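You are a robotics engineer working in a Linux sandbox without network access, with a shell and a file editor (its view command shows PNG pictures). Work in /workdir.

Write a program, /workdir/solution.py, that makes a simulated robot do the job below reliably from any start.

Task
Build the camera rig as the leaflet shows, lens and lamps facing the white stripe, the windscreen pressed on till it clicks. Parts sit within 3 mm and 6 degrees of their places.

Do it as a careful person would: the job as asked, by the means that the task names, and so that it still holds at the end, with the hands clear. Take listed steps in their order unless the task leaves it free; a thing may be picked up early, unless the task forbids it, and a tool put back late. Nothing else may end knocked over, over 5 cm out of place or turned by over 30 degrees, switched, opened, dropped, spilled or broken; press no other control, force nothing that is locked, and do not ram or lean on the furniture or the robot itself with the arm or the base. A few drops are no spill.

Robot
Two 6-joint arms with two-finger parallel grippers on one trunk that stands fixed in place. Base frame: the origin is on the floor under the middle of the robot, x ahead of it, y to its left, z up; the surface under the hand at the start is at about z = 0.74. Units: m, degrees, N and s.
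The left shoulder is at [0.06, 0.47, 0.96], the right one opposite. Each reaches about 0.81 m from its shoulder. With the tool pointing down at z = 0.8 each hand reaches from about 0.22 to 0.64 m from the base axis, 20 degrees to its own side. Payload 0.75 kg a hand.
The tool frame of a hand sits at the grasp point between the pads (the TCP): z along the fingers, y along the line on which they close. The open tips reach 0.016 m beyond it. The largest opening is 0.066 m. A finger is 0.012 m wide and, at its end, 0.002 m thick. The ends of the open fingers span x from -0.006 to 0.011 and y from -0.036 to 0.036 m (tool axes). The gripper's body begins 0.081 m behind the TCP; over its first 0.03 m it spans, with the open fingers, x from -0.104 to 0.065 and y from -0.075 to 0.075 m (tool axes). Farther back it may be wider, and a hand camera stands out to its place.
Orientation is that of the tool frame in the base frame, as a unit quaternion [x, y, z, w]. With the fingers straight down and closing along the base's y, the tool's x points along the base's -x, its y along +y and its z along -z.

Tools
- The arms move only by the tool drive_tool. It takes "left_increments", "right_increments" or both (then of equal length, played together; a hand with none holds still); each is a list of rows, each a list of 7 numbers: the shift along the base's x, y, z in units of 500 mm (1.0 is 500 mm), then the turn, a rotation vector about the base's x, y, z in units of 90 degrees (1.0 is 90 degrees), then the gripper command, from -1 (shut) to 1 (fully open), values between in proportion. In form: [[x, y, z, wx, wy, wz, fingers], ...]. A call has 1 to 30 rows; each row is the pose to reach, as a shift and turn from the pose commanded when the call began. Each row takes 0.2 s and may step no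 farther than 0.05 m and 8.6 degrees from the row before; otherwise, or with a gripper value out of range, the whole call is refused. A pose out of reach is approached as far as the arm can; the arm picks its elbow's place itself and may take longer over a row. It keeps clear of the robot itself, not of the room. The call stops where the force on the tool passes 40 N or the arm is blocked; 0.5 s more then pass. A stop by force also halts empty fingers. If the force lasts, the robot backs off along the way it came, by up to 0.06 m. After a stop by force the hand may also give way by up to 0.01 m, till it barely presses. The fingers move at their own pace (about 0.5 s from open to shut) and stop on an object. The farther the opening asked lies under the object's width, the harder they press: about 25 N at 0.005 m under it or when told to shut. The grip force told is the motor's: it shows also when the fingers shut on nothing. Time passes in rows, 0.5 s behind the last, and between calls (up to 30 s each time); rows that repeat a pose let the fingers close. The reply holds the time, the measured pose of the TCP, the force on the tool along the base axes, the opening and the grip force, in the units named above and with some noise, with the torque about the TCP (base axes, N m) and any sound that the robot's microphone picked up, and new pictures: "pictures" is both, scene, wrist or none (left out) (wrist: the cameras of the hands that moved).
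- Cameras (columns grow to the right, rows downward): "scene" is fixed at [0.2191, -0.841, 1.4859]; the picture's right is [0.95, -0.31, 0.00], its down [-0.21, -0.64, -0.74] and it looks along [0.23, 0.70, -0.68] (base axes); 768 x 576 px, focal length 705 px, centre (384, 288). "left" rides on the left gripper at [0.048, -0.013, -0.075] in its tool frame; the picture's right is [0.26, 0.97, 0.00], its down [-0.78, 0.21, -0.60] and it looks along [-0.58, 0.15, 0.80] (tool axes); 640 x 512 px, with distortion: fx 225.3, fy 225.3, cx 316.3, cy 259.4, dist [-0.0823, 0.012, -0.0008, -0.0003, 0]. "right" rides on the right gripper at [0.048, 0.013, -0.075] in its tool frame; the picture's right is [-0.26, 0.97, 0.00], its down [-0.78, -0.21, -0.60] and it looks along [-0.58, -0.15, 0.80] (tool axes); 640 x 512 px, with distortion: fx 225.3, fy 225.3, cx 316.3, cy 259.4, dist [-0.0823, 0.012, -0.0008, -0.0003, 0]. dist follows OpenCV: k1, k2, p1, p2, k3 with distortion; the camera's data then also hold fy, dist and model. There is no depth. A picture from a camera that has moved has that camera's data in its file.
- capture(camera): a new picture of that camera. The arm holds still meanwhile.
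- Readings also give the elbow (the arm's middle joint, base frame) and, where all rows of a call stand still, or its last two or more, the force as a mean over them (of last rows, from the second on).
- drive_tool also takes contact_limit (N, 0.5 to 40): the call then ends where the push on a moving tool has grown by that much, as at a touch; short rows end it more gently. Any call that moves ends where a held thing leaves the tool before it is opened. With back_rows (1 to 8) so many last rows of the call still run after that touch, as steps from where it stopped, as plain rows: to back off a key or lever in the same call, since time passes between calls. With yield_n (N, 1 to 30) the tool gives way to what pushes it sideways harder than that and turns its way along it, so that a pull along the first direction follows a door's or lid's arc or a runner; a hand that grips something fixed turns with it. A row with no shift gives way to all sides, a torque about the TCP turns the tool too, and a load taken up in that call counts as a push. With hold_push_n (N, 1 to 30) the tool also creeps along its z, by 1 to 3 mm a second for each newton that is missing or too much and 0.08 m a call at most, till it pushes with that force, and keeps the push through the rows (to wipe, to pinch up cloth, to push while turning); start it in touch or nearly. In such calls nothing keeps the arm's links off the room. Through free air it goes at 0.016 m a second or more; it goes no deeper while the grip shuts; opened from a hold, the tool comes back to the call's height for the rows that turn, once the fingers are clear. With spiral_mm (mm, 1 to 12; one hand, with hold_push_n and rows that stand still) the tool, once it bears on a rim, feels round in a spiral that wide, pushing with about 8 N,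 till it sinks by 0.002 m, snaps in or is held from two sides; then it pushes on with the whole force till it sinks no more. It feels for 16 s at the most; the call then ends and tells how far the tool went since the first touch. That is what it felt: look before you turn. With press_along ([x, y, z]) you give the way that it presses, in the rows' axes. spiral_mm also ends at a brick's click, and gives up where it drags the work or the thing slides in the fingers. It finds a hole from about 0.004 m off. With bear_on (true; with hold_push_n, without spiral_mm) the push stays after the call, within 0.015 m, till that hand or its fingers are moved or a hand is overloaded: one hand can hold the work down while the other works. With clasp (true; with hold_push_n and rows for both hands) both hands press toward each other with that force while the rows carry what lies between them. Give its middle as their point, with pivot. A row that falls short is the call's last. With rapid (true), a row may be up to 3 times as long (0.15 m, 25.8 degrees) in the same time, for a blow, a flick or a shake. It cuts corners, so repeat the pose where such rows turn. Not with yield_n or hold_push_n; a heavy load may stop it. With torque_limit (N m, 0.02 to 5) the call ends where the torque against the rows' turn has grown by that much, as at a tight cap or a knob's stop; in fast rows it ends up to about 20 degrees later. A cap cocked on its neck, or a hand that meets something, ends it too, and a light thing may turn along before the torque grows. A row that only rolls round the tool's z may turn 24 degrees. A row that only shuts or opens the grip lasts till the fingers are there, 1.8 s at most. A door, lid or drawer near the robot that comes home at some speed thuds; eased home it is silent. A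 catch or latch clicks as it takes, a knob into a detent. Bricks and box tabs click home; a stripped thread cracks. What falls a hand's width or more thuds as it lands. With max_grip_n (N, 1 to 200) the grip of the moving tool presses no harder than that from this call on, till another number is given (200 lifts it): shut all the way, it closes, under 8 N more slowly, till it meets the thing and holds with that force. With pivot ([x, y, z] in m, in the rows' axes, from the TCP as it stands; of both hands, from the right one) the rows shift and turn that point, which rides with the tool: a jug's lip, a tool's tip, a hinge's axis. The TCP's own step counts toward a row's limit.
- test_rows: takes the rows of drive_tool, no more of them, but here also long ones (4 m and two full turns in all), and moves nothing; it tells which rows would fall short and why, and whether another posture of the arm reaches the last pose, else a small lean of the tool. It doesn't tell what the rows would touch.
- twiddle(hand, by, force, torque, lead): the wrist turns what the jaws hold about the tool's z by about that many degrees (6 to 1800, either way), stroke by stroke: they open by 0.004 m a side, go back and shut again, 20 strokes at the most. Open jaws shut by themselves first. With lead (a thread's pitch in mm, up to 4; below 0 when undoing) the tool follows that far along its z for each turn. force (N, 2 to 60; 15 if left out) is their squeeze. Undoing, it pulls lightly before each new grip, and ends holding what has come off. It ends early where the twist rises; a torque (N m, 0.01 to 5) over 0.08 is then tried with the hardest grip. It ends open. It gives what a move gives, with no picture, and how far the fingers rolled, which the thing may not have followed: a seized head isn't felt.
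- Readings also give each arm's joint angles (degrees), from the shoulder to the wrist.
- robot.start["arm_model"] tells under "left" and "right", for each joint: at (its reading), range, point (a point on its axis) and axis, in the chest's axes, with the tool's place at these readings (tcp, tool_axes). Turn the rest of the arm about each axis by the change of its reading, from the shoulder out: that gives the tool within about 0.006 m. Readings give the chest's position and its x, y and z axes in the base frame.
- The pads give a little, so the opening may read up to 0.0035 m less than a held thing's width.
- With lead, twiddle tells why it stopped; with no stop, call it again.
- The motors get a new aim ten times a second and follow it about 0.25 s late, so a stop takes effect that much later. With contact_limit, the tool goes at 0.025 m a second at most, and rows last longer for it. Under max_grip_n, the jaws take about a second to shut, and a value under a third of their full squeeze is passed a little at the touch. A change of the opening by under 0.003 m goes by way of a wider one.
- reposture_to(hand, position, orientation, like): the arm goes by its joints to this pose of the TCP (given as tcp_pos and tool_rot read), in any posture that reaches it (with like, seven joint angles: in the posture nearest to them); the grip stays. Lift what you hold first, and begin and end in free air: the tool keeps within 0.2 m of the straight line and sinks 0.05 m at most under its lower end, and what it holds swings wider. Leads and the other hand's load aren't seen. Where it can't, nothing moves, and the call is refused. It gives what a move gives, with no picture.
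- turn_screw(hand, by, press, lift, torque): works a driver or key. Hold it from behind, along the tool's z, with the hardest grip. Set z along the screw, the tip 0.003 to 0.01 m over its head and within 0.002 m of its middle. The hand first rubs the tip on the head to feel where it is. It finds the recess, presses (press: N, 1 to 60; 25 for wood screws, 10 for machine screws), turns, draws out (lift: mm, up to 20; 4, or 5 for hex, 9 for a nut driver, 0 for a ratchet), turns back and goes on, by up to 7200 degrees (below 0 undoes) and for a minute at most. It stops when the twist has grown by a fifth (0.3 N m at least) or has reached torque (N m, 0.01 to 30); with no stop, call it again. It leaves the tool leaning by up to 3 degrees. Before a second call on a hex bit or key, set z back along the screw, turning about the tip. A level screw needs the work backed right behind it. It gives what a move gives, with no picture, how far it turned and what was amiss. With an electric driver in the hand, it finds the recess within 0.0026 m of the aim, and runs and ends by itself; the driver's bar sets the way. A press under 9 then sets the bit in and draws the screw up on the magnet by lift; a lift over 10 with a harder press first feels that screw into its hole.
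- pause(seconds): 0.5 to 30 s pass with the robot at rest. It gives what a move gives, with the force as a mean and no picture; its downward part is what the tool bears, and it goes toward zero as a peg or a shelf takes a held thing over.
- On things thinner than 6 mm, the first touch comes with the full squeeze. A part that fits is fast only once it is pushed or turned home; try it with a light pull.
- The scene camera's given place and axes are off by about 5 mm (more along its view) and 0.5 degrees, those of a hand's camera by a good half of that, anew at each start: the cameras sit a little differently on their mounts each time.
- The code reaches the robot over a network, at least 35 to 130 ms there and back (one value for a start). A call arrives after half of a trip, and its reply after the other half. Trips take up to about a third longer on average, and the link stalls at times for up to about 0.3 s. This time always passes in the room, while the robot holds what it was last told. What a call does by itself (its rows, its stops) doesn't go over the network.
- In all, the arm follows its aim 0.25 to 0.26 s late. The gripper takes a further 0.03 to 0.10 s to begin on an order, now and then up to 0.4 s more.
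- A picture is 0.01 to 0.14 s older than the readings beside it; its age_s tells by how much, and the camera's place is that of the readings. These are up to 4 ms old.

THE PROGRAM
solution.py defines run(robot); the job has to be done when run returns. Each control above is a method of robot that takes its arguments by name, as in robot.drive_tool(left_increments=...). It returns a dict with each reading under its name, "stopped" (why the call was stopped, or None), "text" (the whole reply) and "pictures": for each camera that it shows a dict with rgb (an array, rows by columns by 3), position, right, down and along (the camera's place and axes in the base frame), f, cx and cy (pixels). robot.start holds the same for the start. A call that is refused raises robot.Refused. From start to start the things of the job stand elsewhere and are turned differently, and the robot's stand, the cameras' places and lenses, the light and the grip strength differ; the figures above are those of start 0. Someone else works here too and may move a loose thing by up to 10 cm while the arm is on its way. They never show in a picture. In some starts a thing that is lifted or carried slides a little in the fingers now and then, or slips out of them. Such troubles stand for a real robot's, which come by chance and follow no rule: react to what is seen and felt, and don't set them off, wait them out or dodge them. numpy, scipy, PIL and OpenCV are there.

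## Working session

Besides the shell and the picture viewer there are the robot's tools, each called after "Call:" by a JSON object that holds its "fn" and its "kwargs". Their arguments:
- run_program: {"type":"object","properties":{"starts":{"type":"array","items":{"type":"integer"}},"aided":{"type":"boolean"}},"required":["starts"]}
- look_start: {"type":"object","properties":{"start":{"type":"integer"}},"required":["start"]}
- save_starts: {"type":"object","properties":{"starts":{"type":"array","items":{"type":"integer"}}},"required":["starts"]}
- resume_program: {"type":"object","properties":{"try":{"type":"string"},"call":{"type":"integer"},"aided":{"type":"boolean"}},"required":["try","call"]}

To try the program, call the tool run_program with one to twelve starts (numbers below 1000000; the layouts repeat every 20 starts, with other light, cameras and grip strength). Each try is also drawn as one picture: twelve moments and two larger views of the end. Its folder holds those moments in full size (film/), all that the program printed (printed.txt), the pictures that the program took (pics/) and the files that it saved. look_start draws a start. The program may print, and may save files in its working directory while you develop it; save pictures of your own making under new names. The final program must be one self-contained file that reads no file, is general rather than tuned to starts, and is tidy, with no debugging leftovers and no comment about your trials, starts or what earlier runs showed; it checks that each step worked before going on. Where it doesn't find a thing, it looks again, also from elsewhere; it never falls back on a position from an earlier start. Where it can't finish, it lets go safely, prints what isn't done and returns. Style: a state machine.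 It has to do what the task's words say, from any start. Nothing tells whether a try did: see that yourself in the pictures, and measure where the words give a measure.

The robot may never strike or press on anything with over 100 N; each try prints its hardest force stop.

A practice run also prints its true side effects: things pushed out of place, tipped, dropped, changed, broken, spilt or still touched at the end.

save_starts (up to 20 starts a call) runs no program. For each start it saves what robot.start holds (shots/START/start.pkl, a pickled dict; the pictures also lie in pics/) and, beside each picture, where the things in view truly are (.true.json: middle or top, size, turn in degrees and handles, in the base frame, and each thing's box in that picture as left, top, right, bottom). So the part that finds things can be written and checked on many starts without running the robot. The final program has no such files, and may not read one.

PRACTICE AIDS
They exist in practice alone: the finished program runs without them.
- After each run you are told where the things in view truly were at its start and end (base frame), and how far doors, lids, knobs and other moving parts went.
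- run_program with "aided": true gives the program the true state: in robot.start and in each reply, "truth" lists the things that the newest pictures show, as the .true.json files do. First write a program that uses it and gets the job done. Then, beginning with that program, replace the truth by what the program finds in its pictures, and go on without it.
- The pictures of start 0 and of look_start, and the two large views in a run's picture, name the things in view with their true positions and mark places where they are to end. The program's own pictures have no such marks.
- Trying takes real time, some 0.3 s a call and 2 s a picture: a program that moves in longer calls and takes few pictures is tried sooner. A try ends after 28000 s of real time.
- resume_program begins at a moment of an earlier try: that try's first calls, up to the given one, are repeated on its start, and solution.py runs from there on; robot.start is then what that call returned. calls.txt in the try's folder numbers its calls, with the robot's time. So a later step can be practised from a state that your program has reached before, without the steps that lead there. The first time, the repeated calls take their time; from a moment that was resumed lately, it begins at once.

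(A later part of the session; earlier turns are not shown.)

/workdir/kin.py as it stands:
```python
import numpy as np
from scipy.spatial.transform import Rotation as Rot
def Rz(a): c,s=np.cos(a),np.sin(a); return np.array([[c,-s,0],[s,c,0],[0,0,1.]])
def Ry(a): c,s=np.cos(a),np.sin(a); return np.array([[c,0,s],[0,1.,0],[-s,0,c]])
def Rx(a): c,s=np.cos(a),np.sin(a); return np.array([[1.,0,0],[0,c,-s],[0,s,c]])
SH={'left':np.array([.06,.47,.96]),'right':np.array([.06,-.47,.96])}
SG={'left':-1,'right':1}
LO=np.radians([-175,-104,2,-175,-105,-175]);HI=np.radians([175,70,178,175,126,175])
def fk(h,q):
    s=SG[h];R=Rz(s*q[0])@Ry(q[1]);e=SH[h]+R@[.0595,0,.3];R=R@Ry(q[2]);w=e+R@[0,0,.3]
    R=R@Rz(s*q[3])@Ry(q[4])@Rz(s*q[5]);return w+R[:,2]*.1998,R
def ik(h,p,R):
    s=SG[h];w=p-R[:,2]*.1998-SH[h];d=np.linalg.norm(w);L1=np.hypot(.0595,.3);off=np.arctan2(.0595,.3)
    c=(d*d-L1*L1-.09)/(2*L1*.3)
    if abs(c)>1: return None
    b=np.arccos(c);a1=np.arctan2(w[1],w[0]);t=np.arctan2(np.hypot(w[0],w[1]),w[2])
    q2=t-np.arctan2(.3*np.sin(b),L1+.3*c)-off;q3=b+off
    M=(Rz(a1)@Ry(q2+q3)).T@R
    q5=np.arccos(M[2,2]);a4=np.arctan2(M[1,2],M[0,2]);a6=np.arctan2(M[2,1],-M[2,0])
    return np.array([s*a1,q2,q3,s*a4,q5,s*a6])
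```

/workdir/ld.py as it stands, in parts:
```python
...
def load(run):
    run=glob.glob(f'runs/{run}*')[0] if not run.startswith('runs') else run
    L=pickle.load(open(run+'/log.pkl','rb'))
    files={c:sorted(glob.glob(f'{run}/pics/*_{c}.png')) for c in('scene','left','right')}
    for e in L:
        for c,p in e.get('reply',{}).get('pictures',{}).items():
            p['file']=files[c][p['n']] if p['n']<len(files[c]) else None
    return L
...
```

Call:
{"fn": "run_program", "kwargs": {"starts": [20,21,23,25,27,29,31,33,36,38], "aided": true}}

```text
start 20: the program ran to its end; ended at 11 s after 5 calls; force stops 0; side effects: none; picture: runs/009_start20/film.png
truly, at the start (base frame, m): rig base middle [0.538, -0.055, 0.751], turned -88.0 degrees; camera riser middle [0.362, 0.074, 0.758], turned 164.0 degrees; video camera middle [0.385, -0.115, 0.773], turned 69.0 degrees; blue battery middle [0.311, 0.216, 0.764], turned -81.0 degrees; memory drive middle [0.335, -0.299, 0.768], turned -80.0 degrees; microphone holder middle [0.682, -0.337, 0.757], turned -114.0 degrees; pencil microphone middle [0.605, 0.206, 0.772], turned -59.0 degrees; shutter remote middle [0.703, -0.167, 0.768], turned 91.0 degrees; lamp pole middle [0.445, 0.19, 0.788], turned -90.0 degrees; panel lamp middle [0.34, 0.4, 0.777], turned 164.0 degrees; amber filter middle [0.444, 0.28, 0.781], turned -90.0 degrees; blue battery middle [0.645, 0.257, 0.764], turned 87.0 degrees; lamp pole middle [0.405, -0.294, 0.788], turned -80.0 degrees; panel lamp middle [0.486, -0.493, 0.777], turned -176.0 degrees; amber filter middle [0.422, -0.383, 0.781], turned -80.0 degrees; blue battery middle [0.528, -0.323, 0.764], turned -51.0 degrees
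truly, at the end (base frame, m): rig base middle [0.538, -0.055, 0.751], turned -88.0 degrees; camera riser middle [0.362, 0.074, 0.758], turned 164.0 degrees; video camera middle [0.385, -0.115, 0.773], turned 69.0 degrees; blue battery middle [0.311, 0.216, 0.764], turned -81.0 degrees; memory drive middle [0.335, -0.299, 0.768], turned -80.0 degrees; microphone holder middle [0.682, -0.337, 0.757], turned -114.0 degrees; pencil microphone middle [0.605, 0.206, 0.772], turned -59.0 degrees; shutter remote middle [0.703, -0.167, 0.768], turned 91.0 degrees; lamp pole middle [0.445, 0.19, 0.788], turned -90.0 degrees; panel lamp middle [0.34, 0.4, 0.777], turned 164.0 degrees; amber filter middle [0.444, 0.28, 0.781], turned -90.0 degrees; blue battery middle [0.645, 0.257, 0.764], turned 87.0 degrees; lamp pole middle [0.405, -0.294, 0.788], turned -80.0 degrees; panel lamp middle [0.486, -0.493, 0.777], turned -176.0 degrees; amber filter middle [0.422, -0.383, 0.781], turned -80.0 degrees; blue battery middle [0.528, -0.323, 0.764], turned -51.0 degrees

start 21: the program ran to its end; ended at 11 s after 5 calls; force stops 0; side effects: none; picture: runs/009_start21/film.png
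truly, at the start (base frame, m): rig base middle [0.529, -0.022, 0.751], turned 95.0 degrees; camera riser middle [0.299, 0.099, 0.758], turned -165.0 degrees; video camera middle [0.344, -0.01, 0.773], turned -94.0 degrees; blue battery middle [0.257, 0.438, 0.764], turned -39.0 degrees; memory drive middle [0.285, -0.154, 0.768], turned -91.0 degrees; microphone holder middle [0.373, 0.091, 0.757], turned -179.0 degrees; pencil microphone middle [0.428, 0.243, 0.772], turned 138.0 degrees; shutter remote middle [0.47, -0.409, 0.768], turned -15.0 degrees; lamp pole middle [0.395, 0.29, 0.788], turned -90.0 degrees; panel lamp middle [0.609, 0.404, 0.777], turned -80.0 degrees; amber filter middle [0.394, 0.38, 0.781], turned -90.0 degrees; blue battery middle [0.511, 0.297, 0.764], turned -87.0 degrees; lamp pole middle [0.355, -0.163, 0.788], turned -91.0 degrees; panel lamp middle [0.641, -0.347, 0.777], turned 41.0 degrees; amber filter middle [0.355, -0.253, 0.781], turned -91.0 degrees; blue battery middle [0.535, -0.341, 0.764], turned -138.0 degrees
truly, at the end (base frame, m): rig base middle [0.529, -0.022, 0.751], turned 95.0 degrees; video camera middle [0.344, -0.01, 0.773], turned -94.0 degrees; blue battery middle [0.257, 0.438, 0.764], turned -39.0 degrees; memory drive middle [0.285, -0.154, 0.768], turned -91.0 degrees; pencil microphone middle [0.428, 0.243, 0.772], turned 138.0 degrees; shutter remote middle [0.47, -0.409, 0.768], turned -15.0 degrees; lamp pole middle [0.395, 0.29, 0.788], turned -90.0 degrees; panel lamp middle [0.609, 0.404, 0.777], turned -80.0 degrees; amber filter middle [0.394, 0.38, 0.781], turned -90.0 degrees; blue battery middle [0.511, 0.297, 0.764], turned -87.0 degrees; lamp pole middle [0.355, -0.163, 0.788],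 turned -91.0 degrees; panel lamp middle [0.641, -0.347, 0.777], turned 41.0 degrees; amber filter middle [0.355, -0.253, 0.781], turned -91.0 degrees; blue battery middle [0.535, -0.341, 0.764], turned -138.0 degrees; green windscreen middle [0.43, -0.354, 0.76], turned -80.0 degrees; leaflet middle [0.75, 0.011, 0.873], turned -83.0 degrees

start 23: the program ran to its end; ended at 10 s after 5 calls; force stops 0; side effects: none; picture: runs/009_start23/film.png
truly, at the start (base frame, m): rig base middle [0.445, -0.056, 0.751], turned -103.0 degrees; camera riser middle [0.269, -0.004, 0.758], turned 101.0 degrees; video camera middle [0.249, -0.167, 0.773], turned -65.0 degrees; blue battery middle [0.523, 0.27, 0.764], turned -136.0 degrees; memory drive middle [0.259, -0.282, 0.768], turned -91.0 degrees; microphone holder middle [0.398, -0.268, 0.757], turned -72.0 degrees; pencil microphone middle [0.535, 0.174, 0.772], turned 120.0 degrees; shutter remote middle [0.422, -0.406, 0.768], turned -26.0 degrees; lamp pole middle [0.313, 0.184, 0.788], turned -97.0 degrees; panel lamp middle [0.283, 0.419, 0.777], turned -11.0 degrees; amber filter middle [0.323, 0.274, 0.781], turned -97.0 degrees; blue battery middle [0.434, 0.272, 0.764], turned -150.0 degrees; lamp pole middle [0.329, -0.291, 0.788], turned -91.0 degrees; panel lamp middle [0.532, -0.312, 0.777], turned -144.0 degrees; amber filter middle [0.329, -0.381, 0.781], turned -91.0 degrees; blue battery middle [0.355, -0.488, 0.764], turned 15.0 degrees
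truly, at the end (base frame, m): rig base middle [0.445, -0.056, 0.751], turned -103.0 degrees; camera riser middle [0.269, -0.004, 0.758], turned 101.0 degrees; video camera middle [0.249, -0.167, 0.773], turned -65.0 degrees; blue battery middle [0.523, 0.27, 0.764], turned -136.0 degrees; memory drive middle [0.259, -0.282, 0.768], turned -91.0 degrees; microphone holder middle [0.398, -0.268, 0.757], turned -72.0 degrees; pencil microphone middle [0.535, 0.174, 0.772], turned 120.0 degrees; shutter remote middle [0.422, -0.406, 0.768], turned -26.0 degrees; panel lamp middle [0.283, 0.419, 0.777], turned -11.0 degrees; amber filter middle [0.323, 0.274, 0.781], turned -97.0 degrees; blue battery middle [0.434, 0.272, 0.764], turned -150.0 degrees; lamp pole middle [0.329, -0.291, 0.788], turned -91.0 degrees; panel lamp middle [0.532, -0.312, 0.777], turned -144.0 degrees; amber filter middle [0.329, -0.381, 0.781], turned -91.0 degrees; blue battery middle [0.355, -0.488, 0.764], turned 15.0 degrees; green windscreen middle [0.55, -0.47, 0.76], turned 28.0 degrees

start 25: the program ran to its end; ended at 10 s after 5 calls; force stops 0; side effects: none; picture: runs/009_start25/film.png
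truly, at the start (base frame, m): rig base middle [0.429, 0.051, 0.751], turned 90.0 degrees; camera riser middle [0.368, 0.386, 0.758], turned -86.0 degrees; video camera middle [0.254, 0.061, 0.773], turned -6.0 degrees; blue battery middle [0.445, 0.29, 0.764], turned -127.0 degrees; memory drive middle [0.271, -0.229, 0.768], turned -88.0 degrees; microphone holder middle [0.534, 0.125, 0.757], turned -45.0 degrees; pencil microphone middle [0.424, 0.412, 0.772], turned -52.0 degrees; shutter remote middle [0.43, -0.161, 0.768], turned 75.0 degrees; lamp pole middle [0.29, 0.273, 0.788], turned -88.0 degrees; panel lamp middle [0.558, 0.297, 0.777], turned -35.0 degrees; amber filter middle [0.285, 0.362, 0.781], turned -88.0 degrees; blue battery middle [0.215, 0.147, 0.764], turned -81.0 degrees; lamp pole middle [0.342, -0.235, 0.788], turned -88.0 degrees; panel lamp middle [0.542, -0.078, 0.777], turned -89.0 degrees; amber filter middle [0.346, -0.325, 0.781], turned -88.0 degrees; blue battery middle [0.259, -0.047, 0.764], turned -66.0 degrees
truly, at the end (base frame, m): rig base middle [0.429, 0.051, 0.751], turned 90.0 degrees; camera riser middle [0.368, 0.386, 0.758], turned -86.0 degrees; video camera middle [0.254, 0.061, 0.773], turned -6.0 degrees; memory drive middle [0.271, -0.229, 0.768], turned -88.0 degrees; microphone holder middle [0.534, 0.125, 0.757], turned -45.0 degrees; pencil microphone middle [0.424, 0.412, 0.772], turned -52.0 degrees; shutter remote middle [0.43, -0.161, 0.768], turned 75.0 degrees; lamp pole middle [0.29, 0.273, 0.788], turned -88.0 degrees; panel lamp middle [0.558, 0.297, 0.777], turned -35.0 degrees; amber filter middle [0.285, 0.362, 0.781], turned -88.0 degrees; lamp pole middle [0.342, -0.235, 0.788],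 turned -88.0 degrees; panel lamp middle [0.542, -0.078, 0.777], turned -89.0 degrees; amber filter middle [0.346, -0.325, 0.781], turned -88.0 degrees; blue battery middle [0.259, -0.047, 0.764], turned -66.0 degrees; green windscreen middle [0.613, -0.366, 0.76], turned 55.0 degrees; leaflet middle [0.736, -0.005, 0.873], turned -82.0 degrees

start 27: the program ran to its end; ended at 11 s after 5 calls; force stops 0; side effects: none; picture: runs/009_start27/film.png
truly, at the start (base frame, m): rig base middle [0.47, 0.05, 0.751], turned -90.0 degrees; camera riser middle [0.255, 0.04, 0.758], turned 101.0 degrees; video camera middle [0.341, 0.157, 0.773], turned -73.0 degrees; blue battery middle [0.572, 0.321, 0.764], turned 64.0 degrees; memory drive middle [0.264, -0.063, 0.768], turned -92.0 degrees; microphone holder middle [0.332, -0.272, 0.757], turned 123.0 degrees; pencil microphone middle [0.548, 0.265, 0.772], turned 24.0 degrees; shutter remote middle [0.538, -0.366, 0.768], turned 41.0 degrees; lamp pole middle [0.357, 0.314, 0.788], turned -82.0 degrees; panel lamp middle [0.622, 0.208, 0.777], turned 75.0 degrees; amber filter middle [0.343, 0.403, 0.781], turned -82.0 degrees; blue battery middle [0.523, 0.343, 0.764], turned -127.0 degrees; lamp pole middle [0.334, -0.074, 0.788], turned -92.0 degrees; panel lamp middle [0.599, 0.043, 0.777], turned -161.0 degrees; amber filter middle [0.332, -0.164, 0.781], turned -92.0 degrees; blue battery middle [0.373, -0.326, 0.764], turned -99.0 degrees
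truly, at the end (base frame, m): rig base middle [0.47, 0.05, 0.751], turned -90.0 degrees; camera riser middle [0.255, 0.04, 0.758], turned 101.0 degrees; video camera middle [0.341, 0.157, 0.773], turned -73.0 degrees; blue battery middle [0.572, 0.321, 0.764], turned 64.0 degrees; memory drive middle [0.264, -0.063, 0.768], turned -92.0 degrees; microphone holder middle [0.332, -0.272, 0.757], turned 123.0 degrees; pencil microphone middle [0.548, 0.265, 0.772], turned 24.0 degrees; shutter remote middle [0.538, -0.366, 0.768], turned 41.0 degrees; lamp pole middle [0.357, 0.314, 0.788], turned -82.0 degrees; panel lamp middle [0.622, 0.208, 0.777], turned 75.0 degrees; amber filter middle [0.343, 0.403, 0.781], turned -82.0 degrees; blue battery middle [0.523, 0.343, 0.764], turned -127.0 degrees; lamp pole middle [0.334, -0.074, 0.788], turned -92.0 degrees; panel lamp middle [0.599, 0.043, 0.777], turned -161.0 degrees; amber filter middle [0.332, -0.164, 0.781], turned -92.0 degrees; blue battery middle [0.373, -0.326, 0.764], turned -99.0 degrees

start 29: the program ran to its end; ended at 11 s after 5 calls; force stops 0; side effects: none; picture: runs/009_start29/film.png
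truly, at the start (base frame, m): rig base middle [0.482, 0.005, 0.751], turned -90.0 degrees; camera riser middle [0.335, 0.195, 0.758], turned -97.0 degrees; video camera middle [0.28, -0.029, 0.773], turned -84.0 degrees; blue battery middle [0.249, 0.166, 0.764], turned -148.0 degrees; memory drive middle [0.339, -0.235, 0.768], turned -88.0 degrees; microphone holder middle [0.249, -0.42, 0.757], turned 4.0 degrees; pencil microphone middle [0.534, 0.362, 0.772], turned -29.0 degrees; shutter remote middle [0.257, -0.248, 0.768], turned -13.0 degrees; lamp pole middle [0.44, 0.294, 0.788], turned -89.0 degrees; panel lamp middle [0.554, 0.245, 0.777], turned -63.0 degrees; amber filter middle [0.438, 0.384, 0.781], turned -89.0 degrees; blue battery middle [0.4, 0.215, 0.764], turned -80.0 degrees; lamp pole middle [0.41, -0.241, 0.788], turned -88.0 degrees; panel lamp middle [0.553, -0.322, 0.777], turned 82.0 degrees; amber filter middle [0.414, -0.331, 0.781], turned -88.0 degrees; blue battery middle [0.381, -0.452, 0.764], turned 59.0 degrees
truly, at the end (base frame, m): rig base middle [0.482, 0.005, 0.751], turned -90.0 degrees; camera riser middle [0.335, 0.195, 0.758], turned -97.0 degrees; video camera middle [0.28, -0.029, 0.773], turned -84.0 degrees; blue battery middle [0.249, 0.166, 0.764], turned -148.0 degrees; memory drive middle [0.339, -0.235, 0.768], turned -88.0 degrees; microphone holder middle [0.249, -0.42, 0.757], turned 4.0 degrees; pencil microphone middle [0.534, 0.362, 0.772], turned -29.0 degrees; shutter remote middle [0.257, -0.248, 0.768], turned -13.0 degrees; lamp pole middle [0.44, 0.294, 0.788], turned -89.0 degrees; panel lamp middle [0.554, 0.245, 0.777], turned -63.0 degrees; amber filter middle [0.438, 0.384, 0.781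], turned -89.0 degrees; blue battery middle [0.4, 0.215, 0.764], turned -80.0 degrees; lamp pole middle [0.41, -0.241, 0.788], turned -88.0 degrees; panel lamp middle [0.553, -0.322, 0.777], turned 82.0 degrees; amber filter middle [0.414, -0.331, 0.781], turned -88.0 degrees; blue battery middle [0.381, -0.452, 0.764], turned 59.0 degrees

start 31: the program ran to its end; ended at 11 s after 5 calls; force stops 0; side effects: none; picture: runs/009_start31/film.png
truly, at the start (base frame, m): rig base middle [0.459, -0.049, 0.751], turned -90.0 degrees; camera riser middle [0.304, 0.031, 0.758], turned 96.0 degrees; video camera middle [0.281, -0.106, 0.773], turned -100.0 degrees; blue battery middle [0.347, 0.096, 0.764], turned -142.0 degrees; memory drive middle [0.341, -0.277, 0.768], turned -87.0 degrees; microphone holder middle [0.379, -0.464, 0.757], turned 169.0 degrees; pencil microphone middle [0.364, -0.053, 0.772], turned -18.0 degrees; shutter remote middle [0.537, -0.26, 0.768], turned 175.0 degrees; lamp pole middle [0.445, 0.239, 0.788], turned -90.0 degrees; panel lamp middle [0.577, 0.158, 0.777], turned -180.0 degrees; amber filter middle [0.445, 0.329, 0.781], turned -90.0 degrees; blue battery middle [0.262, 0.157, 0.764], turned -112.0 degrees; lamp pole middle [0.412, -0.281, 0.788], turned -87.0 degrees; panel lamp middle [0.504, -0.332, 0.777], turned 114.0 degrees; amber filter middle [0.417, -0.371, 0.781], turned -87.0 degrees; blue battery middle [0.355, -0.121, 0.764], turned 110.0 degrees
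truly, at the end (base frame, m): rig base middle [0.459, -0.049, 0.751], turned -90.0 degrees; camera riser middle [0.304, 0.031, 0.758], turned 96.0 degrees; video camera middle [0.281, -0.106, 0.773], turned -100.0 degrees; blue battery middle [0.347, 0.096, 0.764], turned -142.0 degrees; memory drive middle [0.341, -0.277, 0.768], turned -87.0 degrees; microphone holder middle [0.379, -0.464, 0.757], turned 169.0 degrees; pencil microphone middle [0.364, -0.053, 0.772], turned -18.0 degrees; shutter remote middle [0.537, -0.26, 0.768], turned 175.0 degrees; lamp pole middle [0.445, 0.239, 0.788], turned -90.0 degrees; panel lamp middle [0.577, 0.158, 0.777], turned -180.0 degrees; amber filter middle [0.445, 0.329, 0.781], turned -90.0 degrees; lamp pole middle [0.412, -0.281, 0.788], turned -87.0 degrees; panel lamp middle [0.504, -0.332, 0.777], turned 114.0 degrees; amber filter middle [0.417, -0.371, 0.781], turned -87.0 degrees; blue battery middle [0.355, -0.121, 0.764], turned 110.0 degrees; green windscreen middle [0.289, -0.5, 0.76], turned -157.0 degrees

start 33: the program ran to its end; ended at 11 s after 5 calls; force stops 0; side effects: none; picture: runs/009_start33/film.png
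truly, at the start (base frame, m): rig base middle [0.478, 0.038, 0.751], turned 87.0 degrees; camera riser middle [0.605, 0.292, 0.758], turned -54.0 degrees; video camera middle [0.291, 0.025, 0.773], turned -176.0 degrees; blue battery middle [0.244, 0.128, 0.764], turned -178.0 degrees; memory drive middle [0.384, -0.22, 0.768], turned -91.0 degrees; microphone holder middle [0.255, -0.097, 0.757], turned -141.0 degrees; pencil microphone middle [0.606, 0.119, 0.772], turned -117.0 degrees; shutter remote middle [0.524, -0.258, 0.768], turned -177.0 degrees; lamp pole middle [0.386, 0.345, 0.788], turned -72.0 degrees; panel lamp middle [0.464, 0.321, 0.777], turned 80.0 degrees; amber filter middle [0.357, 0.43, 0.781], turned -72.0 degrees; blue battery middle [0.357, 0.193, 0.764], turned 125.0 degrees; lamp pole middle [0.454, -0.23, 0.788], turned -91.0 degrees; panel lamp middle [0.592, -0.112, 0.777], turned -106.0 degrees; amber filter middle [0.453, -0.32, 0.781], turned -91.0 degrees; blue battery middle [0.515, -0.207, 0.764], turned 4.0 degrees
truly, at the end (base frame, m): rig base middle [0.478, 0.038, 0.751], turned 87.0 degrees; camera riser middle [0.605, 0.292, 0.758], turned -54.0 degrees; video camera middle [0.291, 0.025, 0.773], turned -176.0 degrees; blue battery middle [0.244, 0.128, 0.764], turned -178.0 degrees; memory drive middle [0.384, -0.22, 0.768], turned -91.0 degrees; microphone holder middle [0.255, -0.097, 0.757], turned -141.0 degrees; pencil microphone middle [0.606, 0.119, 0.772], turned -117.0 degrees; shutter remote middle [0.524, -0.258, 0.768], turned -177.0 degrees; lamp pole middle [0.386, 0.345, 0.788], turned -72.0 degrees; panel lamp middle [0.464, 0.321, 0.777], turned 80.0 degrees; amber filter middle [0.357, 0.43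, 0.781], turned -72.0 degrees; blue battery middle [0.357, 0.193, 0.764], turned 125.0 degrees; lamp pole middle [0.454, -0.23, 0.788], turned -91.0 degrees; panel lamp middle [0.592, -0.112, 0.777], turned -106.0 degrees; amber filter middle [0.453, -0.32, 0.781], turned -91.0 degrees; blue battery middle [0.515, -0.207, 0.764], turned 4.0 degrees

start 36: the program ran to its end; ended at 11 s after 5 calls; force stops 0; side effects: none; picture: runs/009_start36/film.png
truly, at the start (base frame, m): rig base middle [0.533, -0.054, 0.751], turned -89.0 degrees; camera riser middle [0.254, 0.026, 0.758], turned -89.0 degrees; video camera middle [0.371, -0.113, 0.773], turned -166.0 degrees; blue battery middle [0.366, 0.053, 0.764], turned -152.0 degrees; memory drive middle [0.325, -0.282, 0.768], turned -90.0 degrees; microphone holder middle [0.355, -0.018, 0.757], turned -144.0 degrees; pencil microphone middle [0.32, 0.038, 0.772], turned 13.0 degrees; shutter remote middle [0.249, -0.171, 0.768], turned -155.0 degrees; lamp pole middle [0.39, 0.223, 0.788], turned -98.0 degrees; panel lamp middle [0.573, 0.251, 0.777], turned -114.0 degrees; amber filter middle [0.401, 0.312, 0.781], turned -98.0 degrees; blue battery middle [0.317, 0.126, 0.764], turned -22.0 degrees; lamp pole middle [0.395, -0.29, 0.788], turned -90.0 degrees; panel lamp middle [0.457, -0.492, 0.777], turned 166.0 degrees; amber filter middle [0.396, -0.38, 0.781], turned -90.0 degrees; blue battery middle [0.536, -0.262, 0.764], turned -149.0 degrees
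truly, at the end (base frame, m): rig base middle [0.533, -0.054, 0.751], turned -89.0 degrees; camera riser middle [0.254, 0.026, 0.758], turned -89.0 degrees; video camera middle [0.371, -0.113, 0.773], turned -166.0 degrees; blue battery middle [0.366, 0.053, 0.764], turned -152.0 degrees; memory drive middle [0.325, -0.282, 0.768], turned -90.0 degrees; microphone holder middle [0.355, -0.018, 0.757], turned -144.0 degrees; pencil microphone middle [0.32, 0.038, 0.772], turned 13.0 degrees; shutter remote middle [0.249, -0.171, 0.768], turned -155.0 degrees; panel lamp middle [0.573, 0.251, 0.777], turned -114.0 degrees; amber filter middle [0.401, 0.312, 0.781], turned -98.0 degrees; blue battery middle [0.317, 0.126, 0.764], turned -22.0 degrees; lamp pole middle [0.395, -0.29, 0.788], turned -90.0 degrees; panel lamp middle [0.457, -0.492, 0.777], turned 166.0 degrees; amber filter middle [0.396, -0.38, 0.781], turned -90.0 degrees; blue battery middle [0.536, -0.262, 0.764], turned -149.0 degrees; green windscreen middle [0.479, -0.378, 0.76], turned -67.0 degrees

start 38: the program ran to its end; ended at 11 s after 5 calls; force stops 0; side effects: none; picture: runs/009_start38/film.png
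truly, at the start (base frame, m): rig base middle [0.47, 0.0, 0.751], turned -90.0 degrees; camera riser middle [0.355, -0.044, 0.758], turned -101.0 degrees; video camera middle [0.272, -0.122, 0.773], turned -90.0 degrees; blue battery middle [0.503, 0.349, 0.764], turned -37.0 degrees; memory drive middle [0.336, -0.228, 0.768], turned -95.0 degrees; microphone holder middle [0.25, 0.001, 0.757], turned -128.0 degrees; pencil microphone middle [0.608, 0.151, 0.772], turned 169.0 degrees; shutter remote middle [0.253, -0.26, 0.768], turned -162.0 degrees; lamp pole middle [0.336, 0.219, 0.788], turned -103.0 degrees; panel lamp middle [0.617, 0.378, 0.777], turned 159.0 degrees; amber filter middle [0.355, 0.307, 0.781], turned -103.0 degrees; blue battery middle [0.448, 0.306, 0.764], turned -76.0 degrees; lamp pole middle [0.405, -0.242, 0.788], turned -95.0 degrees; panel lamp middle [0.552, -0.452, 0.777], turned -145.0 degrees; amber filter middle [0.398, -0.332, 0.781], turned -95.0 degrees; blue battery middle [0.493, -0.211, 0.756], turned -1.0 degrees
truly, at the end (base frame, m): rig base middle [0.47, 0.0, 0.751], turned -90.0 degrees; camera riser middle [0.355, -0.044, 0.758], turned -101.0 degrees; video camera middle [0.272, -0.122, 0.773], turned -90.0 degrees; blue battery middle [0.503, 0.349, 0.764], turned -37.0 degrees; memory drive middle [0.336, -0.228, 0.768], turned -95.0 degrees; microphone holder middle [0.25, 0.001, 0.757], turned -128.0 degrees; pencil microphone middle [0.608, 0.151, 0.772], turned 169.0 degrees; shutter remote middle [0.253, -0.26, 0.768], turned -162.0 degrees; lamp pole middle [0.336, 0.219, 0.788], turned -103.0 degrees; panel lamp middle [0.617, 0.378, 0.777], turned 159.0 degrees; amber filter middle [0.355,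 0.307, 0.781], turned -103.0 degrees; blue battery middle [0.448, 0.306, 0.764], turned -76.0 degrees; lamp pole middle [0.405, -0.242, 0.788], turned -95.0 degrees; panel lamp middle [0.552, -0.452, 0.777], turned -145.0 degrees; amber filter middle [0.398, -0.332, 0.781], turned -95.0 degrees; blue battery middle [0.493, -0.211, 0.756], turned -1.0 degrees
```

View /workdir/start0/pics/000_scene.png

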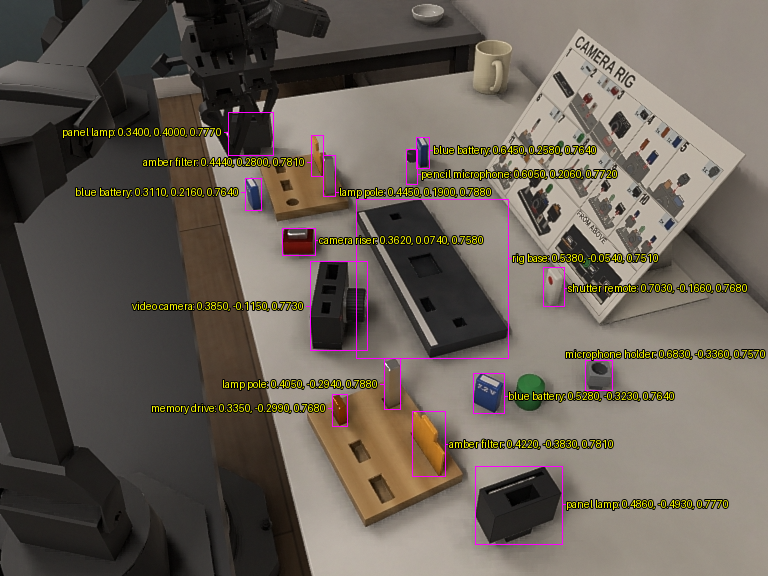

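```bash
cd /workdir && cat ld.py mont.py devlog.py && ls runs/009_start23 runs/009_start23/pics | head -60 && python -c "
import pickle
L=pickle.load(open('runs/009_start23/log.pkl','rb'))
print(L[1]['reply']['text'][:1500]); print(L[1]['reply'].keys()); print(L[1]['reply']['pictures']['left']); print(L[1]['reply']['truth'][:2] if isinstance(L[1]['reply']['truth'],list) else L[1]['reply']['truth'])
"
```

```text
import pickle,glob,cv2,numpy as np
np.set_printoptions(precision=3,suppress=True,linewidth=170)
def load(run):
    run=glob.glob(f'runs/{run}*')[0] if not run.startswith('runs') else run
    L=pickle.load(open(run+'/log.pkl','rb'))
    files={c:sorted(glob.glob(f'{run}/pics/*_{c}.png')) for c in('scene','left','right')}
    for e in L:
        for c,p in e.get('reply',{}).get('pictures',{}).items():
            p['file']=files[c][p['n']] if p['n']<len(files[c]) else None
    return L
def rgb(p): return cv2.imread(p['file'])[...,::-1].copy()
import sys,cv2,numpy as np
def mont(ims,cols,out=None,scale=1):
    ims=[cv2.imread(i) if isinstance(i,str) else i for i in ims]
    if scale!=1: ims=[cv2.resize(i,None,fx=scale,fy=scale,interpolation=cv2.INTER_AREA if scale<1 else cv2.INTER_CUBIC) for i in ims]
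    h=max(i.shape[0] for i in ims); w=max(i.shape[1] for i in ims)
    rows=(len(ims)+cols-1)//cols
    M=np.zeros((h*rows,w*cols,3),np.uint8)
    for k,i in enumerate(ims):
        if i.ndim==2: i=cv2.cvtColor(i,cv2.COLOR_GRAY2BGR)
        M[k//cols*h:k//cols*h+i.shape[0],k%cols*w:k%cols*w+i.shape[1]]=i
    if out: cv2.imwrite(out,M)
    return M
if __name__=='__main__':
    mont(sys.argv[4:],int(sys.argv[2]),sys.argv[1],float(sys.argv[3]))
class Logged:
    def __init__(self, robot):
        import time
        self._r = robot; self.Refused = robot.Refused; self.start = robot.start; self.log = []; self.count = {}; self._t = time.time()
        self._add('start', {}, robot.start)
    def _add(self, name, kw, r):
        import time
        d = dict(r); d['pictures'] = {}
        for c, p in (r.get('pictures') or {}).items():
            d['pictures'][c] = {k: v for k, v in p.items() if k != 'rgb'}
            d['pictures'][c]['n'] = self.count[c] = self.count.get(c, -1) + 1
            p['n'] = self.count[c]
        self.log.append(dict(call=name, kw=kw, reply=d, t=time.time() - self._t))
    def note(self, **kw):
        self.log.append(dict(call='note', **kw))
    def save(self):
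        import pickle
        pickle.dump(self.log, open('log.pkl', 'wb'))
    def __getattr__(self, name):
        def f(**kw):
            r = getattr(self._r, name)(**kw); self._add(name, kw, r); return r
        return f
runs/009_start23:
calls.txt
film
film.png
log.pkl
pics
printed.txt
solution.py

runs/009_start23/pics:
000_left.json
000_left.png
000_right.json
000_right.png
000_scene.json
000_scene.png
001_left.json
001_left.png
001_right.json
001_right.png
001_scene.json
001_scene.png
002_left.json
002_left.png
002_right.json
002_right.png
003_left.json
003_left.png
003_right.json
003_right.png
004_left.json
004_left.png
004_right.json
004_right.png
006_left.json
006_left.png
006_right.json
006_right.png
clock: 2.5
left_tcp_pos: [0.2988, 0.5006, 1.0537]
left_tool_rot: [0.001, 0.997, 0.0, 0.078]
left_ft_force: [2.0, 0.0, 2.1]
left_wrist_torque: [0.02, 0.13, 0.0]
left_width: 0.0661
left_finger_force: 0.1
left_joint angles: [-8.4, -28.3, 0.0, 118.6, 1.4, 80.9, -8.7]
left_elbow: [-0.0309, 0.4538, 1.2503]
right_tcp_pos: [0.3003, -0.4991, 1.0524]
right_tool_rot: [-0.002, 0.997, 0.003, 0.077]
right_ft_force: [3.3, -0.5, 1.8]
right_wrist_torque: [-0.04, 0.14, -0.01]
right_width: 0.066
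right_finger_force: 0.0
right_joint angles: [-8.1, -28.0, 0.0, 118.6, 1.5, 80.7, -8.6]
right_elbow: [-0.0253, -0.4589, 1.2537]
left joints allow a turn about the tool's z of: [160.0, -180.0]
right joints allow a turn about the tool's z of: [180.0, -160.0]
chest position: [-0.0001, -0.0001, 0.9599]
chest axes: [[1.0, 0.0, 0.0], [0.0, 1.0, 0.0], [0.0, 0.0, 1.0]]
dict_keys(['stopped', 'text', 'clock', 'left_tcp_pos', 'left_tool_rot', 'left_ft_force', 'left_wrist_torque', 'left_width', 'left_finger_force', 'left_joint angles', 'left_elbow', 'right_tcp_pos', 'right_tool_rot', 'right_ft_force', 'right_wrist_torque', 'right_width', 'right_finger_force', 'right_joint angles', 'right_elbow', "left joints allow a turn about the tool's z of", "right joints allow a turn about the tool's z of", 'chest position', 'chest axes', 'truth', 'pictures'])
{'position': array([0.2403, 0.4873, 1.1201]), 'right': array([-0.25  ,  0.9674, -0.0405]), 'down': array([0.6745, 0.204 , 0.7095]), 'along': array([ 0.6946,  0.1501, -0.7036]), 'f': 225.3, 'cx': 316.3, 'cy': 259.4, 'fy': 225.3, 'dist': array([-0.0823,  0.012 , -0.0008, -0.0003,  0.    ]), 'model': 'radial', 'age_s': 0.025, 'n': 1}
[{'name': 'rig base', 'centre': [0.445, -0.056, 0.751], 'size': [0.34, 0.12, 0.022], 'yaw': -103.0, 'tilt': 0, 'foot_top_z': [0.74, 0.762]}, {'name': 'camera riser', 'centre': [0.269, -0.004, 0.758], 'size': [0.05, 0.038, 0.036], 'yaw': 101.0, 'tilt': 0, 'foot_top_z': [0.74, 0.776]}]
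```

```bash
cd /workdir && cat vis0.py fit0.py
```

```text
import numpy as np, cv2
from scipy.spatial.transform import Rotation as Rot
from scipy.spatial import ConvexHull
from kin import *
MM=1e-3
def pose(R=np.eye(3),p=(0,0,0)):
    T=np.eye(4);T[:3,:3]=R;T[:3,3]=p;return T
def inv(T): return pose(T[:3,:3].T,-T[:3,:3].T@T[:3,3])
def apply(T,P): return P@T[:3,:3].T+T[:3,3]
def rotv(v): return Rot.from_rotvec(v).as_matrix()
def nudge(T,x): return pose(rotv(x[3:])@T[:3,:3],T[:3,3]+x[:3])
def gap(A,B): return np.r_[A[:3,3]-B[:3,3],Rot.from_matrix(A[:3,:3]@B[:3,:3].T).as_rotvec()]
def rect(w,d,z,x=0,y=0): return np.array([[x-w/2,y-d/2,z],[x+w/2,y-d/2,z],[x+w/2,y+d/2,z],[x-w/2,y+d/2,z]])
def ring(r,z,x=0,y=0,n=20):
    a=np.arange(n)*2*np.pi/n;return np.c_[x+r*np.cos(a),y+r*np.sin(a),np.full(n,z)]
def front(P): return P[:,[0,2,1]]
class Shape:
    def __init__(s): s.edges=[];s.solids=[];s.tubes=[]
    def line(s,P,closed=True):
        P=np.array(P,float)*MM
        s.edges+=list(zip(P,np.roll(P,-1,0)))[:None if closed else -1];return s
    def hull(s,P,sign=1): s.solids.append((np.array(P,float)*MM,sign));return s
    def box(s,w,d,z0,z1,x=0,y=0):
        a,b=rect(w,d,z0,x,y),rect(w,d,z1,x,y)
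        s.line(a).line(b).hull(np.r_[a,b]);s.edges+=list(zip(a*MM,b*MM));return s
    def pocket(s,w,d,z0,z1,x=0,y=0,c=2):
        a,b,t=rect(w,d,z0,x,y),rect(w,d,z1-c,x,y),rect(w+2*c,d+2*c,z1,x,y)
        s.line(t).line(a).hull(np.r_[a,b],-1)
        if c: s.line(b).hull(np.r_[b,t],-1)
        return s
    def tube(s,a,b,sign=1):
        s.line(a).line(b).hull(np.r_[a,b],sign)
        if sign>0: s.tubes.append((a.mean(0)*MM,b.mean(0)*MM,np.linalg.norm(a[0]-a.mean(0))*MM,np.linalg.norm(b[0]-b.mean(0))*MM))
        return s
    def all_edges(s,eye):
        E=list(s.edges)
        for a,b,ra,rb in s.tubes:
            ax=(b-a)/np.linalg.norm(b-a);v=eye-a;v=v-ax*(v@ax);D=np.linalg.norm(v);v/=D;w=np.cross(ax,v);c=min(ra/D,.99)
            for sg in(1,-1):
                n=v*c+sg*w*np.sqrt(1-c*c);E.append((a+n*ra,b+n*rb))
        return np.array(E).reshape(-1,2,3)
    def planes(s):
        if not hasattr(s,'_pl'): s._pl=[(np.unique(ConvexHull(P).equations.round(7),axis=0),sg) for P,sg in s.solids]
        return s._pl
    def thickness(s,eye,P):
        d=P-eye;L=np.linalg.norm(d,axis=1);tot=np.zeros(len(P))
        for pl,sg in s.planes():
            den=d@pl[:,:3].T;num=-(pl[:,:3]@eye+pl[:,3]);den[np.abs(den)<1e-12]=1e-12;t=num/den
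            lo=np.where(den<0,t,0).max(1).clip(0);hi=np.where(den>0,t,1).min(1).clip(None,1)
            tot+=sg*(hi-lo).clip(0)
        return tot*L
class View:
    def __init__(s,p,rgb):
        R=np.array([p['right'],p['down'],p['along']]).T;U,_,V=np.linalg.svd(R)
        s.T=pose(U@V,p['position']);s.T0=s.T.copy();s.f=p['f'];s.c=np.array([p['cx'],p['cy']]);s.k=p.get('dist',np.zeros(5));s.rgb=rgb
        s.h,s.w=rgb.shape[:2];s.img=cv2.GaussianBlur(np.sqrt(rgb.astype(np.float32)+4)*16,(0,0),.6);s.mask=np.zeros((s.h,s.w),bool)
    def project(s,P,T=None):
        Q=apply(inv(s.T if T is None else T),P);z=np.maximum(Q[...,2],1e-3);x=Q[...,0]/z;y=Q[...,1]/z;r=x*x+y*y
        k1,k2,p1,p2,_=s.k;g=1+k1*r+k2*r*r
        return np.stack([x*g+2*p1*x*y+p2*(r+2*x*x),y*g+p1*(r+2*y*y)+2*p2*x*y],-1)*s.f+s.c
    def rays(s,uv):
        K=np.array([[s.f,0,s.c[0]],[0,s.f,s.c[1]],[0,0,1]])
        x=cv2.undistortPoints(np.array(uv,float).reshape(-1,1,2),K,np.array(s.k,float))[:,0]
        return np.c_[x,np.ones(len(x))]@s.T[:3,:3].T
    def inside(s,uv,m=3):
        ok=(uv[...,0]>m)&(uv[...,0]<s.w-1-m)&(uv[...,1]>m)&(uv[...,1]<s.h-1-m)
        return ok&~s.mask[uv[...,1].clip(0,s.h-1).astype(int),uv[...,0].clip(0,s.w-1).astype(int)]
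    def samples(s,shape,T,others,step=4):
        eye=apply(inv(T),s.T[:3,3]);E=shape.all_edges(eye)
        mid=np.linalg.norm(E.mean(1)-eye,axis=1);n=np.ceil(np.linalg.norm(E[:,1]-E[:,0],axis=1)/mid*s.f/step).astype(int).clip(1,80)
        i=np.repeat(np.arange(len(E)),n);t=(np.arange(n.sum())-np.repeat(np.cumsum(n)-n,n)+.5)/n[i]
        P=E[i,0]+(E[i,1]-E[i,0])*t[:,None];W=apply(T,P)
        ok=s.inside(s.project(W));i,t,P,W=i[ok],t[ok],P[ok],W[ok]
        ok=shape.thickness(eye,P)<.4*MM
        for sh,To in others:
            if sh.solids: ok&=sh.thickness(apply(inv(To),s.T[:3,3]),apply(inv(To),W))<.4*MM
        i,t,P,W=i[ok],t[ok],P[ok],W[ok]
        D=(E[i,1]-E[i,0])@T[:3,:3].T;D/=np.linalg.norm(D,axis=1)[:,None]
        uv=s.project(W);tan=(s.project(W+D*1e-4)-uv)/1e-4;ln=np.linalg.norm(tan,axis=1);tan/=ln[:,None]
        ok=ln>.25*s.f/np.linalg.norm(W-s.T[:3,3],axis=1)
        return dict(i=i[ok],t=t[ok],P=P[ok],W=W[ok],uv=uv[ok],n=np.c_[-tan[:,1],tan[:,0]][ok])
    def profile(s,uv,n,r):
        o=np.arange(-r-1,r+1.01,.5);tan=np.c_[n[:,1],-n[:,0]];acc=0
        for a in(-1.5,0,1.5):
            g=(uv[:,None]+n[:,None]*o[None,:,None]+tan[:,None]*a).astype(np.float32)
            acc=acc+cv2.remap(s.img,g[...,0],g[...,1],cv2.INTER_CUBIC,borderMode=cv2.BORDER_REPLICATE)/3
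        return o[1:-1],np.sqrt(((acc[:,2:]-acc[:,:-2])**2).mean(2))
    def match(s,uv,n,r):
        o,G=s.profile(uv,n,int(np.ceil(r)));a,b,c=G[:,:-2],G[:,1:-1],G[:,2:];o=o[1:-1]
        sc=np.where((b>=a)&(b>c),np.minimum(b,30)**.7*np.exp(-.5*(o/(.6*r))**2),0);k=sc.argmax(1);j=np.arange(len(k))
        a,b,c=a[j,k],b[j,k],c[j,k];d=o[k]+.25*(a-c)/np.minimum(a-2*b+c,-1e-6)
        return np.where(sc.max(1)>0,d,0),np.where(sc.max(1)>0,((b-1.5)/6).clip(0,1),0)
    def grad(s,W,n):
        uv=s.project(W);return np.stack([((s.project(W+e*1e-5)-uv)*n).sum(1)/1e-5 for e in np.eye(3)],1)
    def maps(s,tol):
        gx=cv2.Sobel(s.img,-1,1,0)/8;gy=cv2.Sobel(s.img,-1,0,1)/8;m=(gx*gx+gy*gy);k=m.argmax(2)[...,None]
        gx,gy=np.take_along_axis(gx,k,2)[...,0],np.take_along_axis(gy,k,2)[...,0];mag=np.hypot(gx,gy);ang=np.arctan2(gy,gx);out=[]
        for b in range(12):
            e=(mag/10).clip(0,1)*np.cos(ang-b*np.pi/12)**16;e[s.mask]=0
            out.append(cv2.GaussianBlur(cv2.dilate(e.astype(np.float32),np.ones((2*tol+1,)*2,np.uint8)),(0,0),max(tol*.6,.5)))
        return np.array(out)
FINGER=[np.array([[-2,-.5,17],[12,-.5,17],[-2,3,17],[12,3,17],[-13,3,-42],[23,3,-42],[-13,22,-42],[19,22,-42]]),
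        np.array([[-13,3,-42],[23,3,-42],[28,4,-48],[30,5,-57],[22,6,-75],[-19,6,-62],[-19,6,-75],[23,24,-42],[28,25,-48],[30,26,-57],[20,33,-75],[-15,33,-75]])]
def finger_mask(v,Ttool,w,grow=4):
    m=np.zeros((v.h,v.w),np.uint8)
    for sg in(1,-1):
        for H in FINGER:
            P=(H*MM+[0,w/2,0])*[1,sg,1];t=np.linspace(0,1,7)[:,None,None,None]
            P=(P[None,:,None]*t+P[None,None]*(1-t)).reshape(-1,3);W=apply(Ttool,P);W=W[apply(inv(v.T),W)[:,2]>.004]
            uv=v.project(W).clip(-3000,3000);cv2.fillConvexPoly(m,cv2.convexHull(uv.astype(np.int32)),1)
    m[470:]=1
    return cv2.dilate(m,np.ones((2*grow+1,)*2,np.uint8))>0
from ld import *
from shapes0 import *
import json
def truth(s):
    T={}
    for c in ['scene','left','right']:
        for t in json.load(open(f'shots/{s}/pics/000_{c}.true.json'))['things']: T[(t['name'],tuple(t['centre']))]=t
    B=[]
    for t in T.values():
        k=NAMES[t['name']];R=Rz(np.radians(t['yaw']));p=np.array([*t['centre'][:2],t['foot_top_z'][0]])
        if k=='camera': p+=R@[0,.015,0]
        B.append([k,pose(R,p)])
    return B
def views(run):
    L=load(run);V=[]
    for e in L:
        r=e.get('reply',{})
        for h,p in r.get('pictures',{}).items():
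            if h=='scene' or e['call']=='start': continue
            v=View(p,rgb(p));v.hand=h;v.reply=r;v.file=p['file'];v.tool=pose(Rot.from_quat(r[h+'_tool_rot']).as_matrix(),r[h+'_tcp_pos'])
            v.mask=finger_mask(v,v.tool,r[h+'_width'],10);V.append(v)
    return V
def collect(v,B,S,step=4):
    return [v.samples(S[k],T,[(S[k2],T2) for j,(k2,T2) in enumerate(B) if j!=i and np.linalg.norm(T2[:3,3]-T[:3,3])<.3],step) for i,(k,T) in enumerate(B)]
def coarse(v,B,S):
    A=collect(v,B,S,8);W=np.concatenate([a['W'] for a in A]);n=np.concatenate([a['n'] for a in A]);b=np.round(np.arctan2(n[:,1],n[:,0])/np.pi*12).astype(int)%12
    rng=np.random.default_rng(0)
    for tol,sp,sr,N in((5,.006,.045,3000),(3,.004,.02,1500),(1,.002,.008,800)):
        M=v.maps(tol);best=None
        for k in range(N):
            T=nudge(v.T,rng.normal(size=6)*([sp]*3+[sr]*3)*(k>0));uv=v.project(W,T);sc=(M[b,uv[:,1].clip(0,v.h-1).astype(int),uv[:,0].clip(0,v.w-1).astype(int)]*v.inside(uv)).mean()
            if best is None or sc>best[0]: best=(sc,T)
        v.T=best[1]
    return best[0]
def refine(v,B,S,rs=(6,4,3,2,2)):
    for r in rs:
        A=collect(v,B,S);W,uv,n=(np.concatenate([a[k] for a in A]) for k in('W','uv','n'))
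        d,w=v.match(uv,n,r);g=v.grad(W,n);J=-np.c_[g,np.cross(W-v.T[:3,3],g)];x=np.zeros(6)
        for it in range(5):
            ww=w/(1+((d-J@x)/(r/3))**2)**2;x=np.linalg.solve(J.T*ww@J+np.diag([1e4]*3+[1e2]*3),J.T*ww@d)
        v.T=nudge(v.T,x)
    return (ww>.3).mean()
def draw(v,B,S,box=None,z=2):
    im=(255*(v.rgb[...,::-1]/220.).clip(0,1)**.6).astype(np.uint8);im=cv2.resize(im,None,fx=z,fy=z,interpolation=cv2.INTER_CUBIC)
    for a in collect(v,B,S,3):
        for u in (a['uv']+.5)*z-.5: cv2.circle(im,(int(round(u[0])),int(round(u[1]))),1 if z>2 else 0,(0,0,255) if z>2 else (0,255,0),-1)
    return im if box is None else im[box[1]*z:box[3]*z,box[0]*z:box[2]*z]
def ortho(v,T,xr,yr,z,k=4,axes=(0,1,2)):
    X,Y=np.meshgrid(np.arange(xr[0],xr[1],1/k),np.arange(yr[1],yr[0],-1/k));P=np.zeros(X.shape+(3,));P[...,axes[0]]=X;P[...,axes[1]]=Y;P[...,axes[2]]=z
    uv=v.project(apply(T,P*MM)).astype(np.float32);im=cv2.remap((255*(v.rgb[...,::-1]/220.).clip(0,1)**.6).astype(np.uint8),uv[...,0],uv[...,1],cv2.INTER_CUBIC)
    for x in range(-200,200,10):
        if xr[0]<x<xr[1]: u=int((x-xr[0])*k);im[::8,u]=(0,255,0);x%20 or cv2.putText(im,str(x),(u-8,10),0,.35,(0,0,255))
        if yr[0]<x<yr[1]: u=int((yr[1]-x)*k);im[u,::8]=(0,255,0);x%20 or cv2.putText(im,str(x),(0,u+3),0,.35,(0,0,255))
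    return im
if __name__=='__main__':
    import pickle
    B=truth(14);S={k:make(k,d) for k,d in D0.items()};V=views('005')+views('006')
    for i,v in enumerate(V):
        try:
            s=coarse(v,B,S);f=refine(v,B,S);print(i,v.file[-13:],round(s,2),round(f,2),(gap(v.T,v.T0)*([1e3]*3+[57.3]*3)).round(1))
        except Exception as e: print(i,e)
    pickle.dump([v.T for v in V],open('camT.pkl','wb'))
```

```bash
cd /workdir && d=runs/009_start23/pics && python mont.py v/a.png 3 0.8 $d/001_scene.png $d/001_left.png $d/001_right.png $d/002_left.png $d/003_left.png $d/004_left.png $d/006_left.png $d/003_right.png $d/004_right.png
```

```text
(no output)
```

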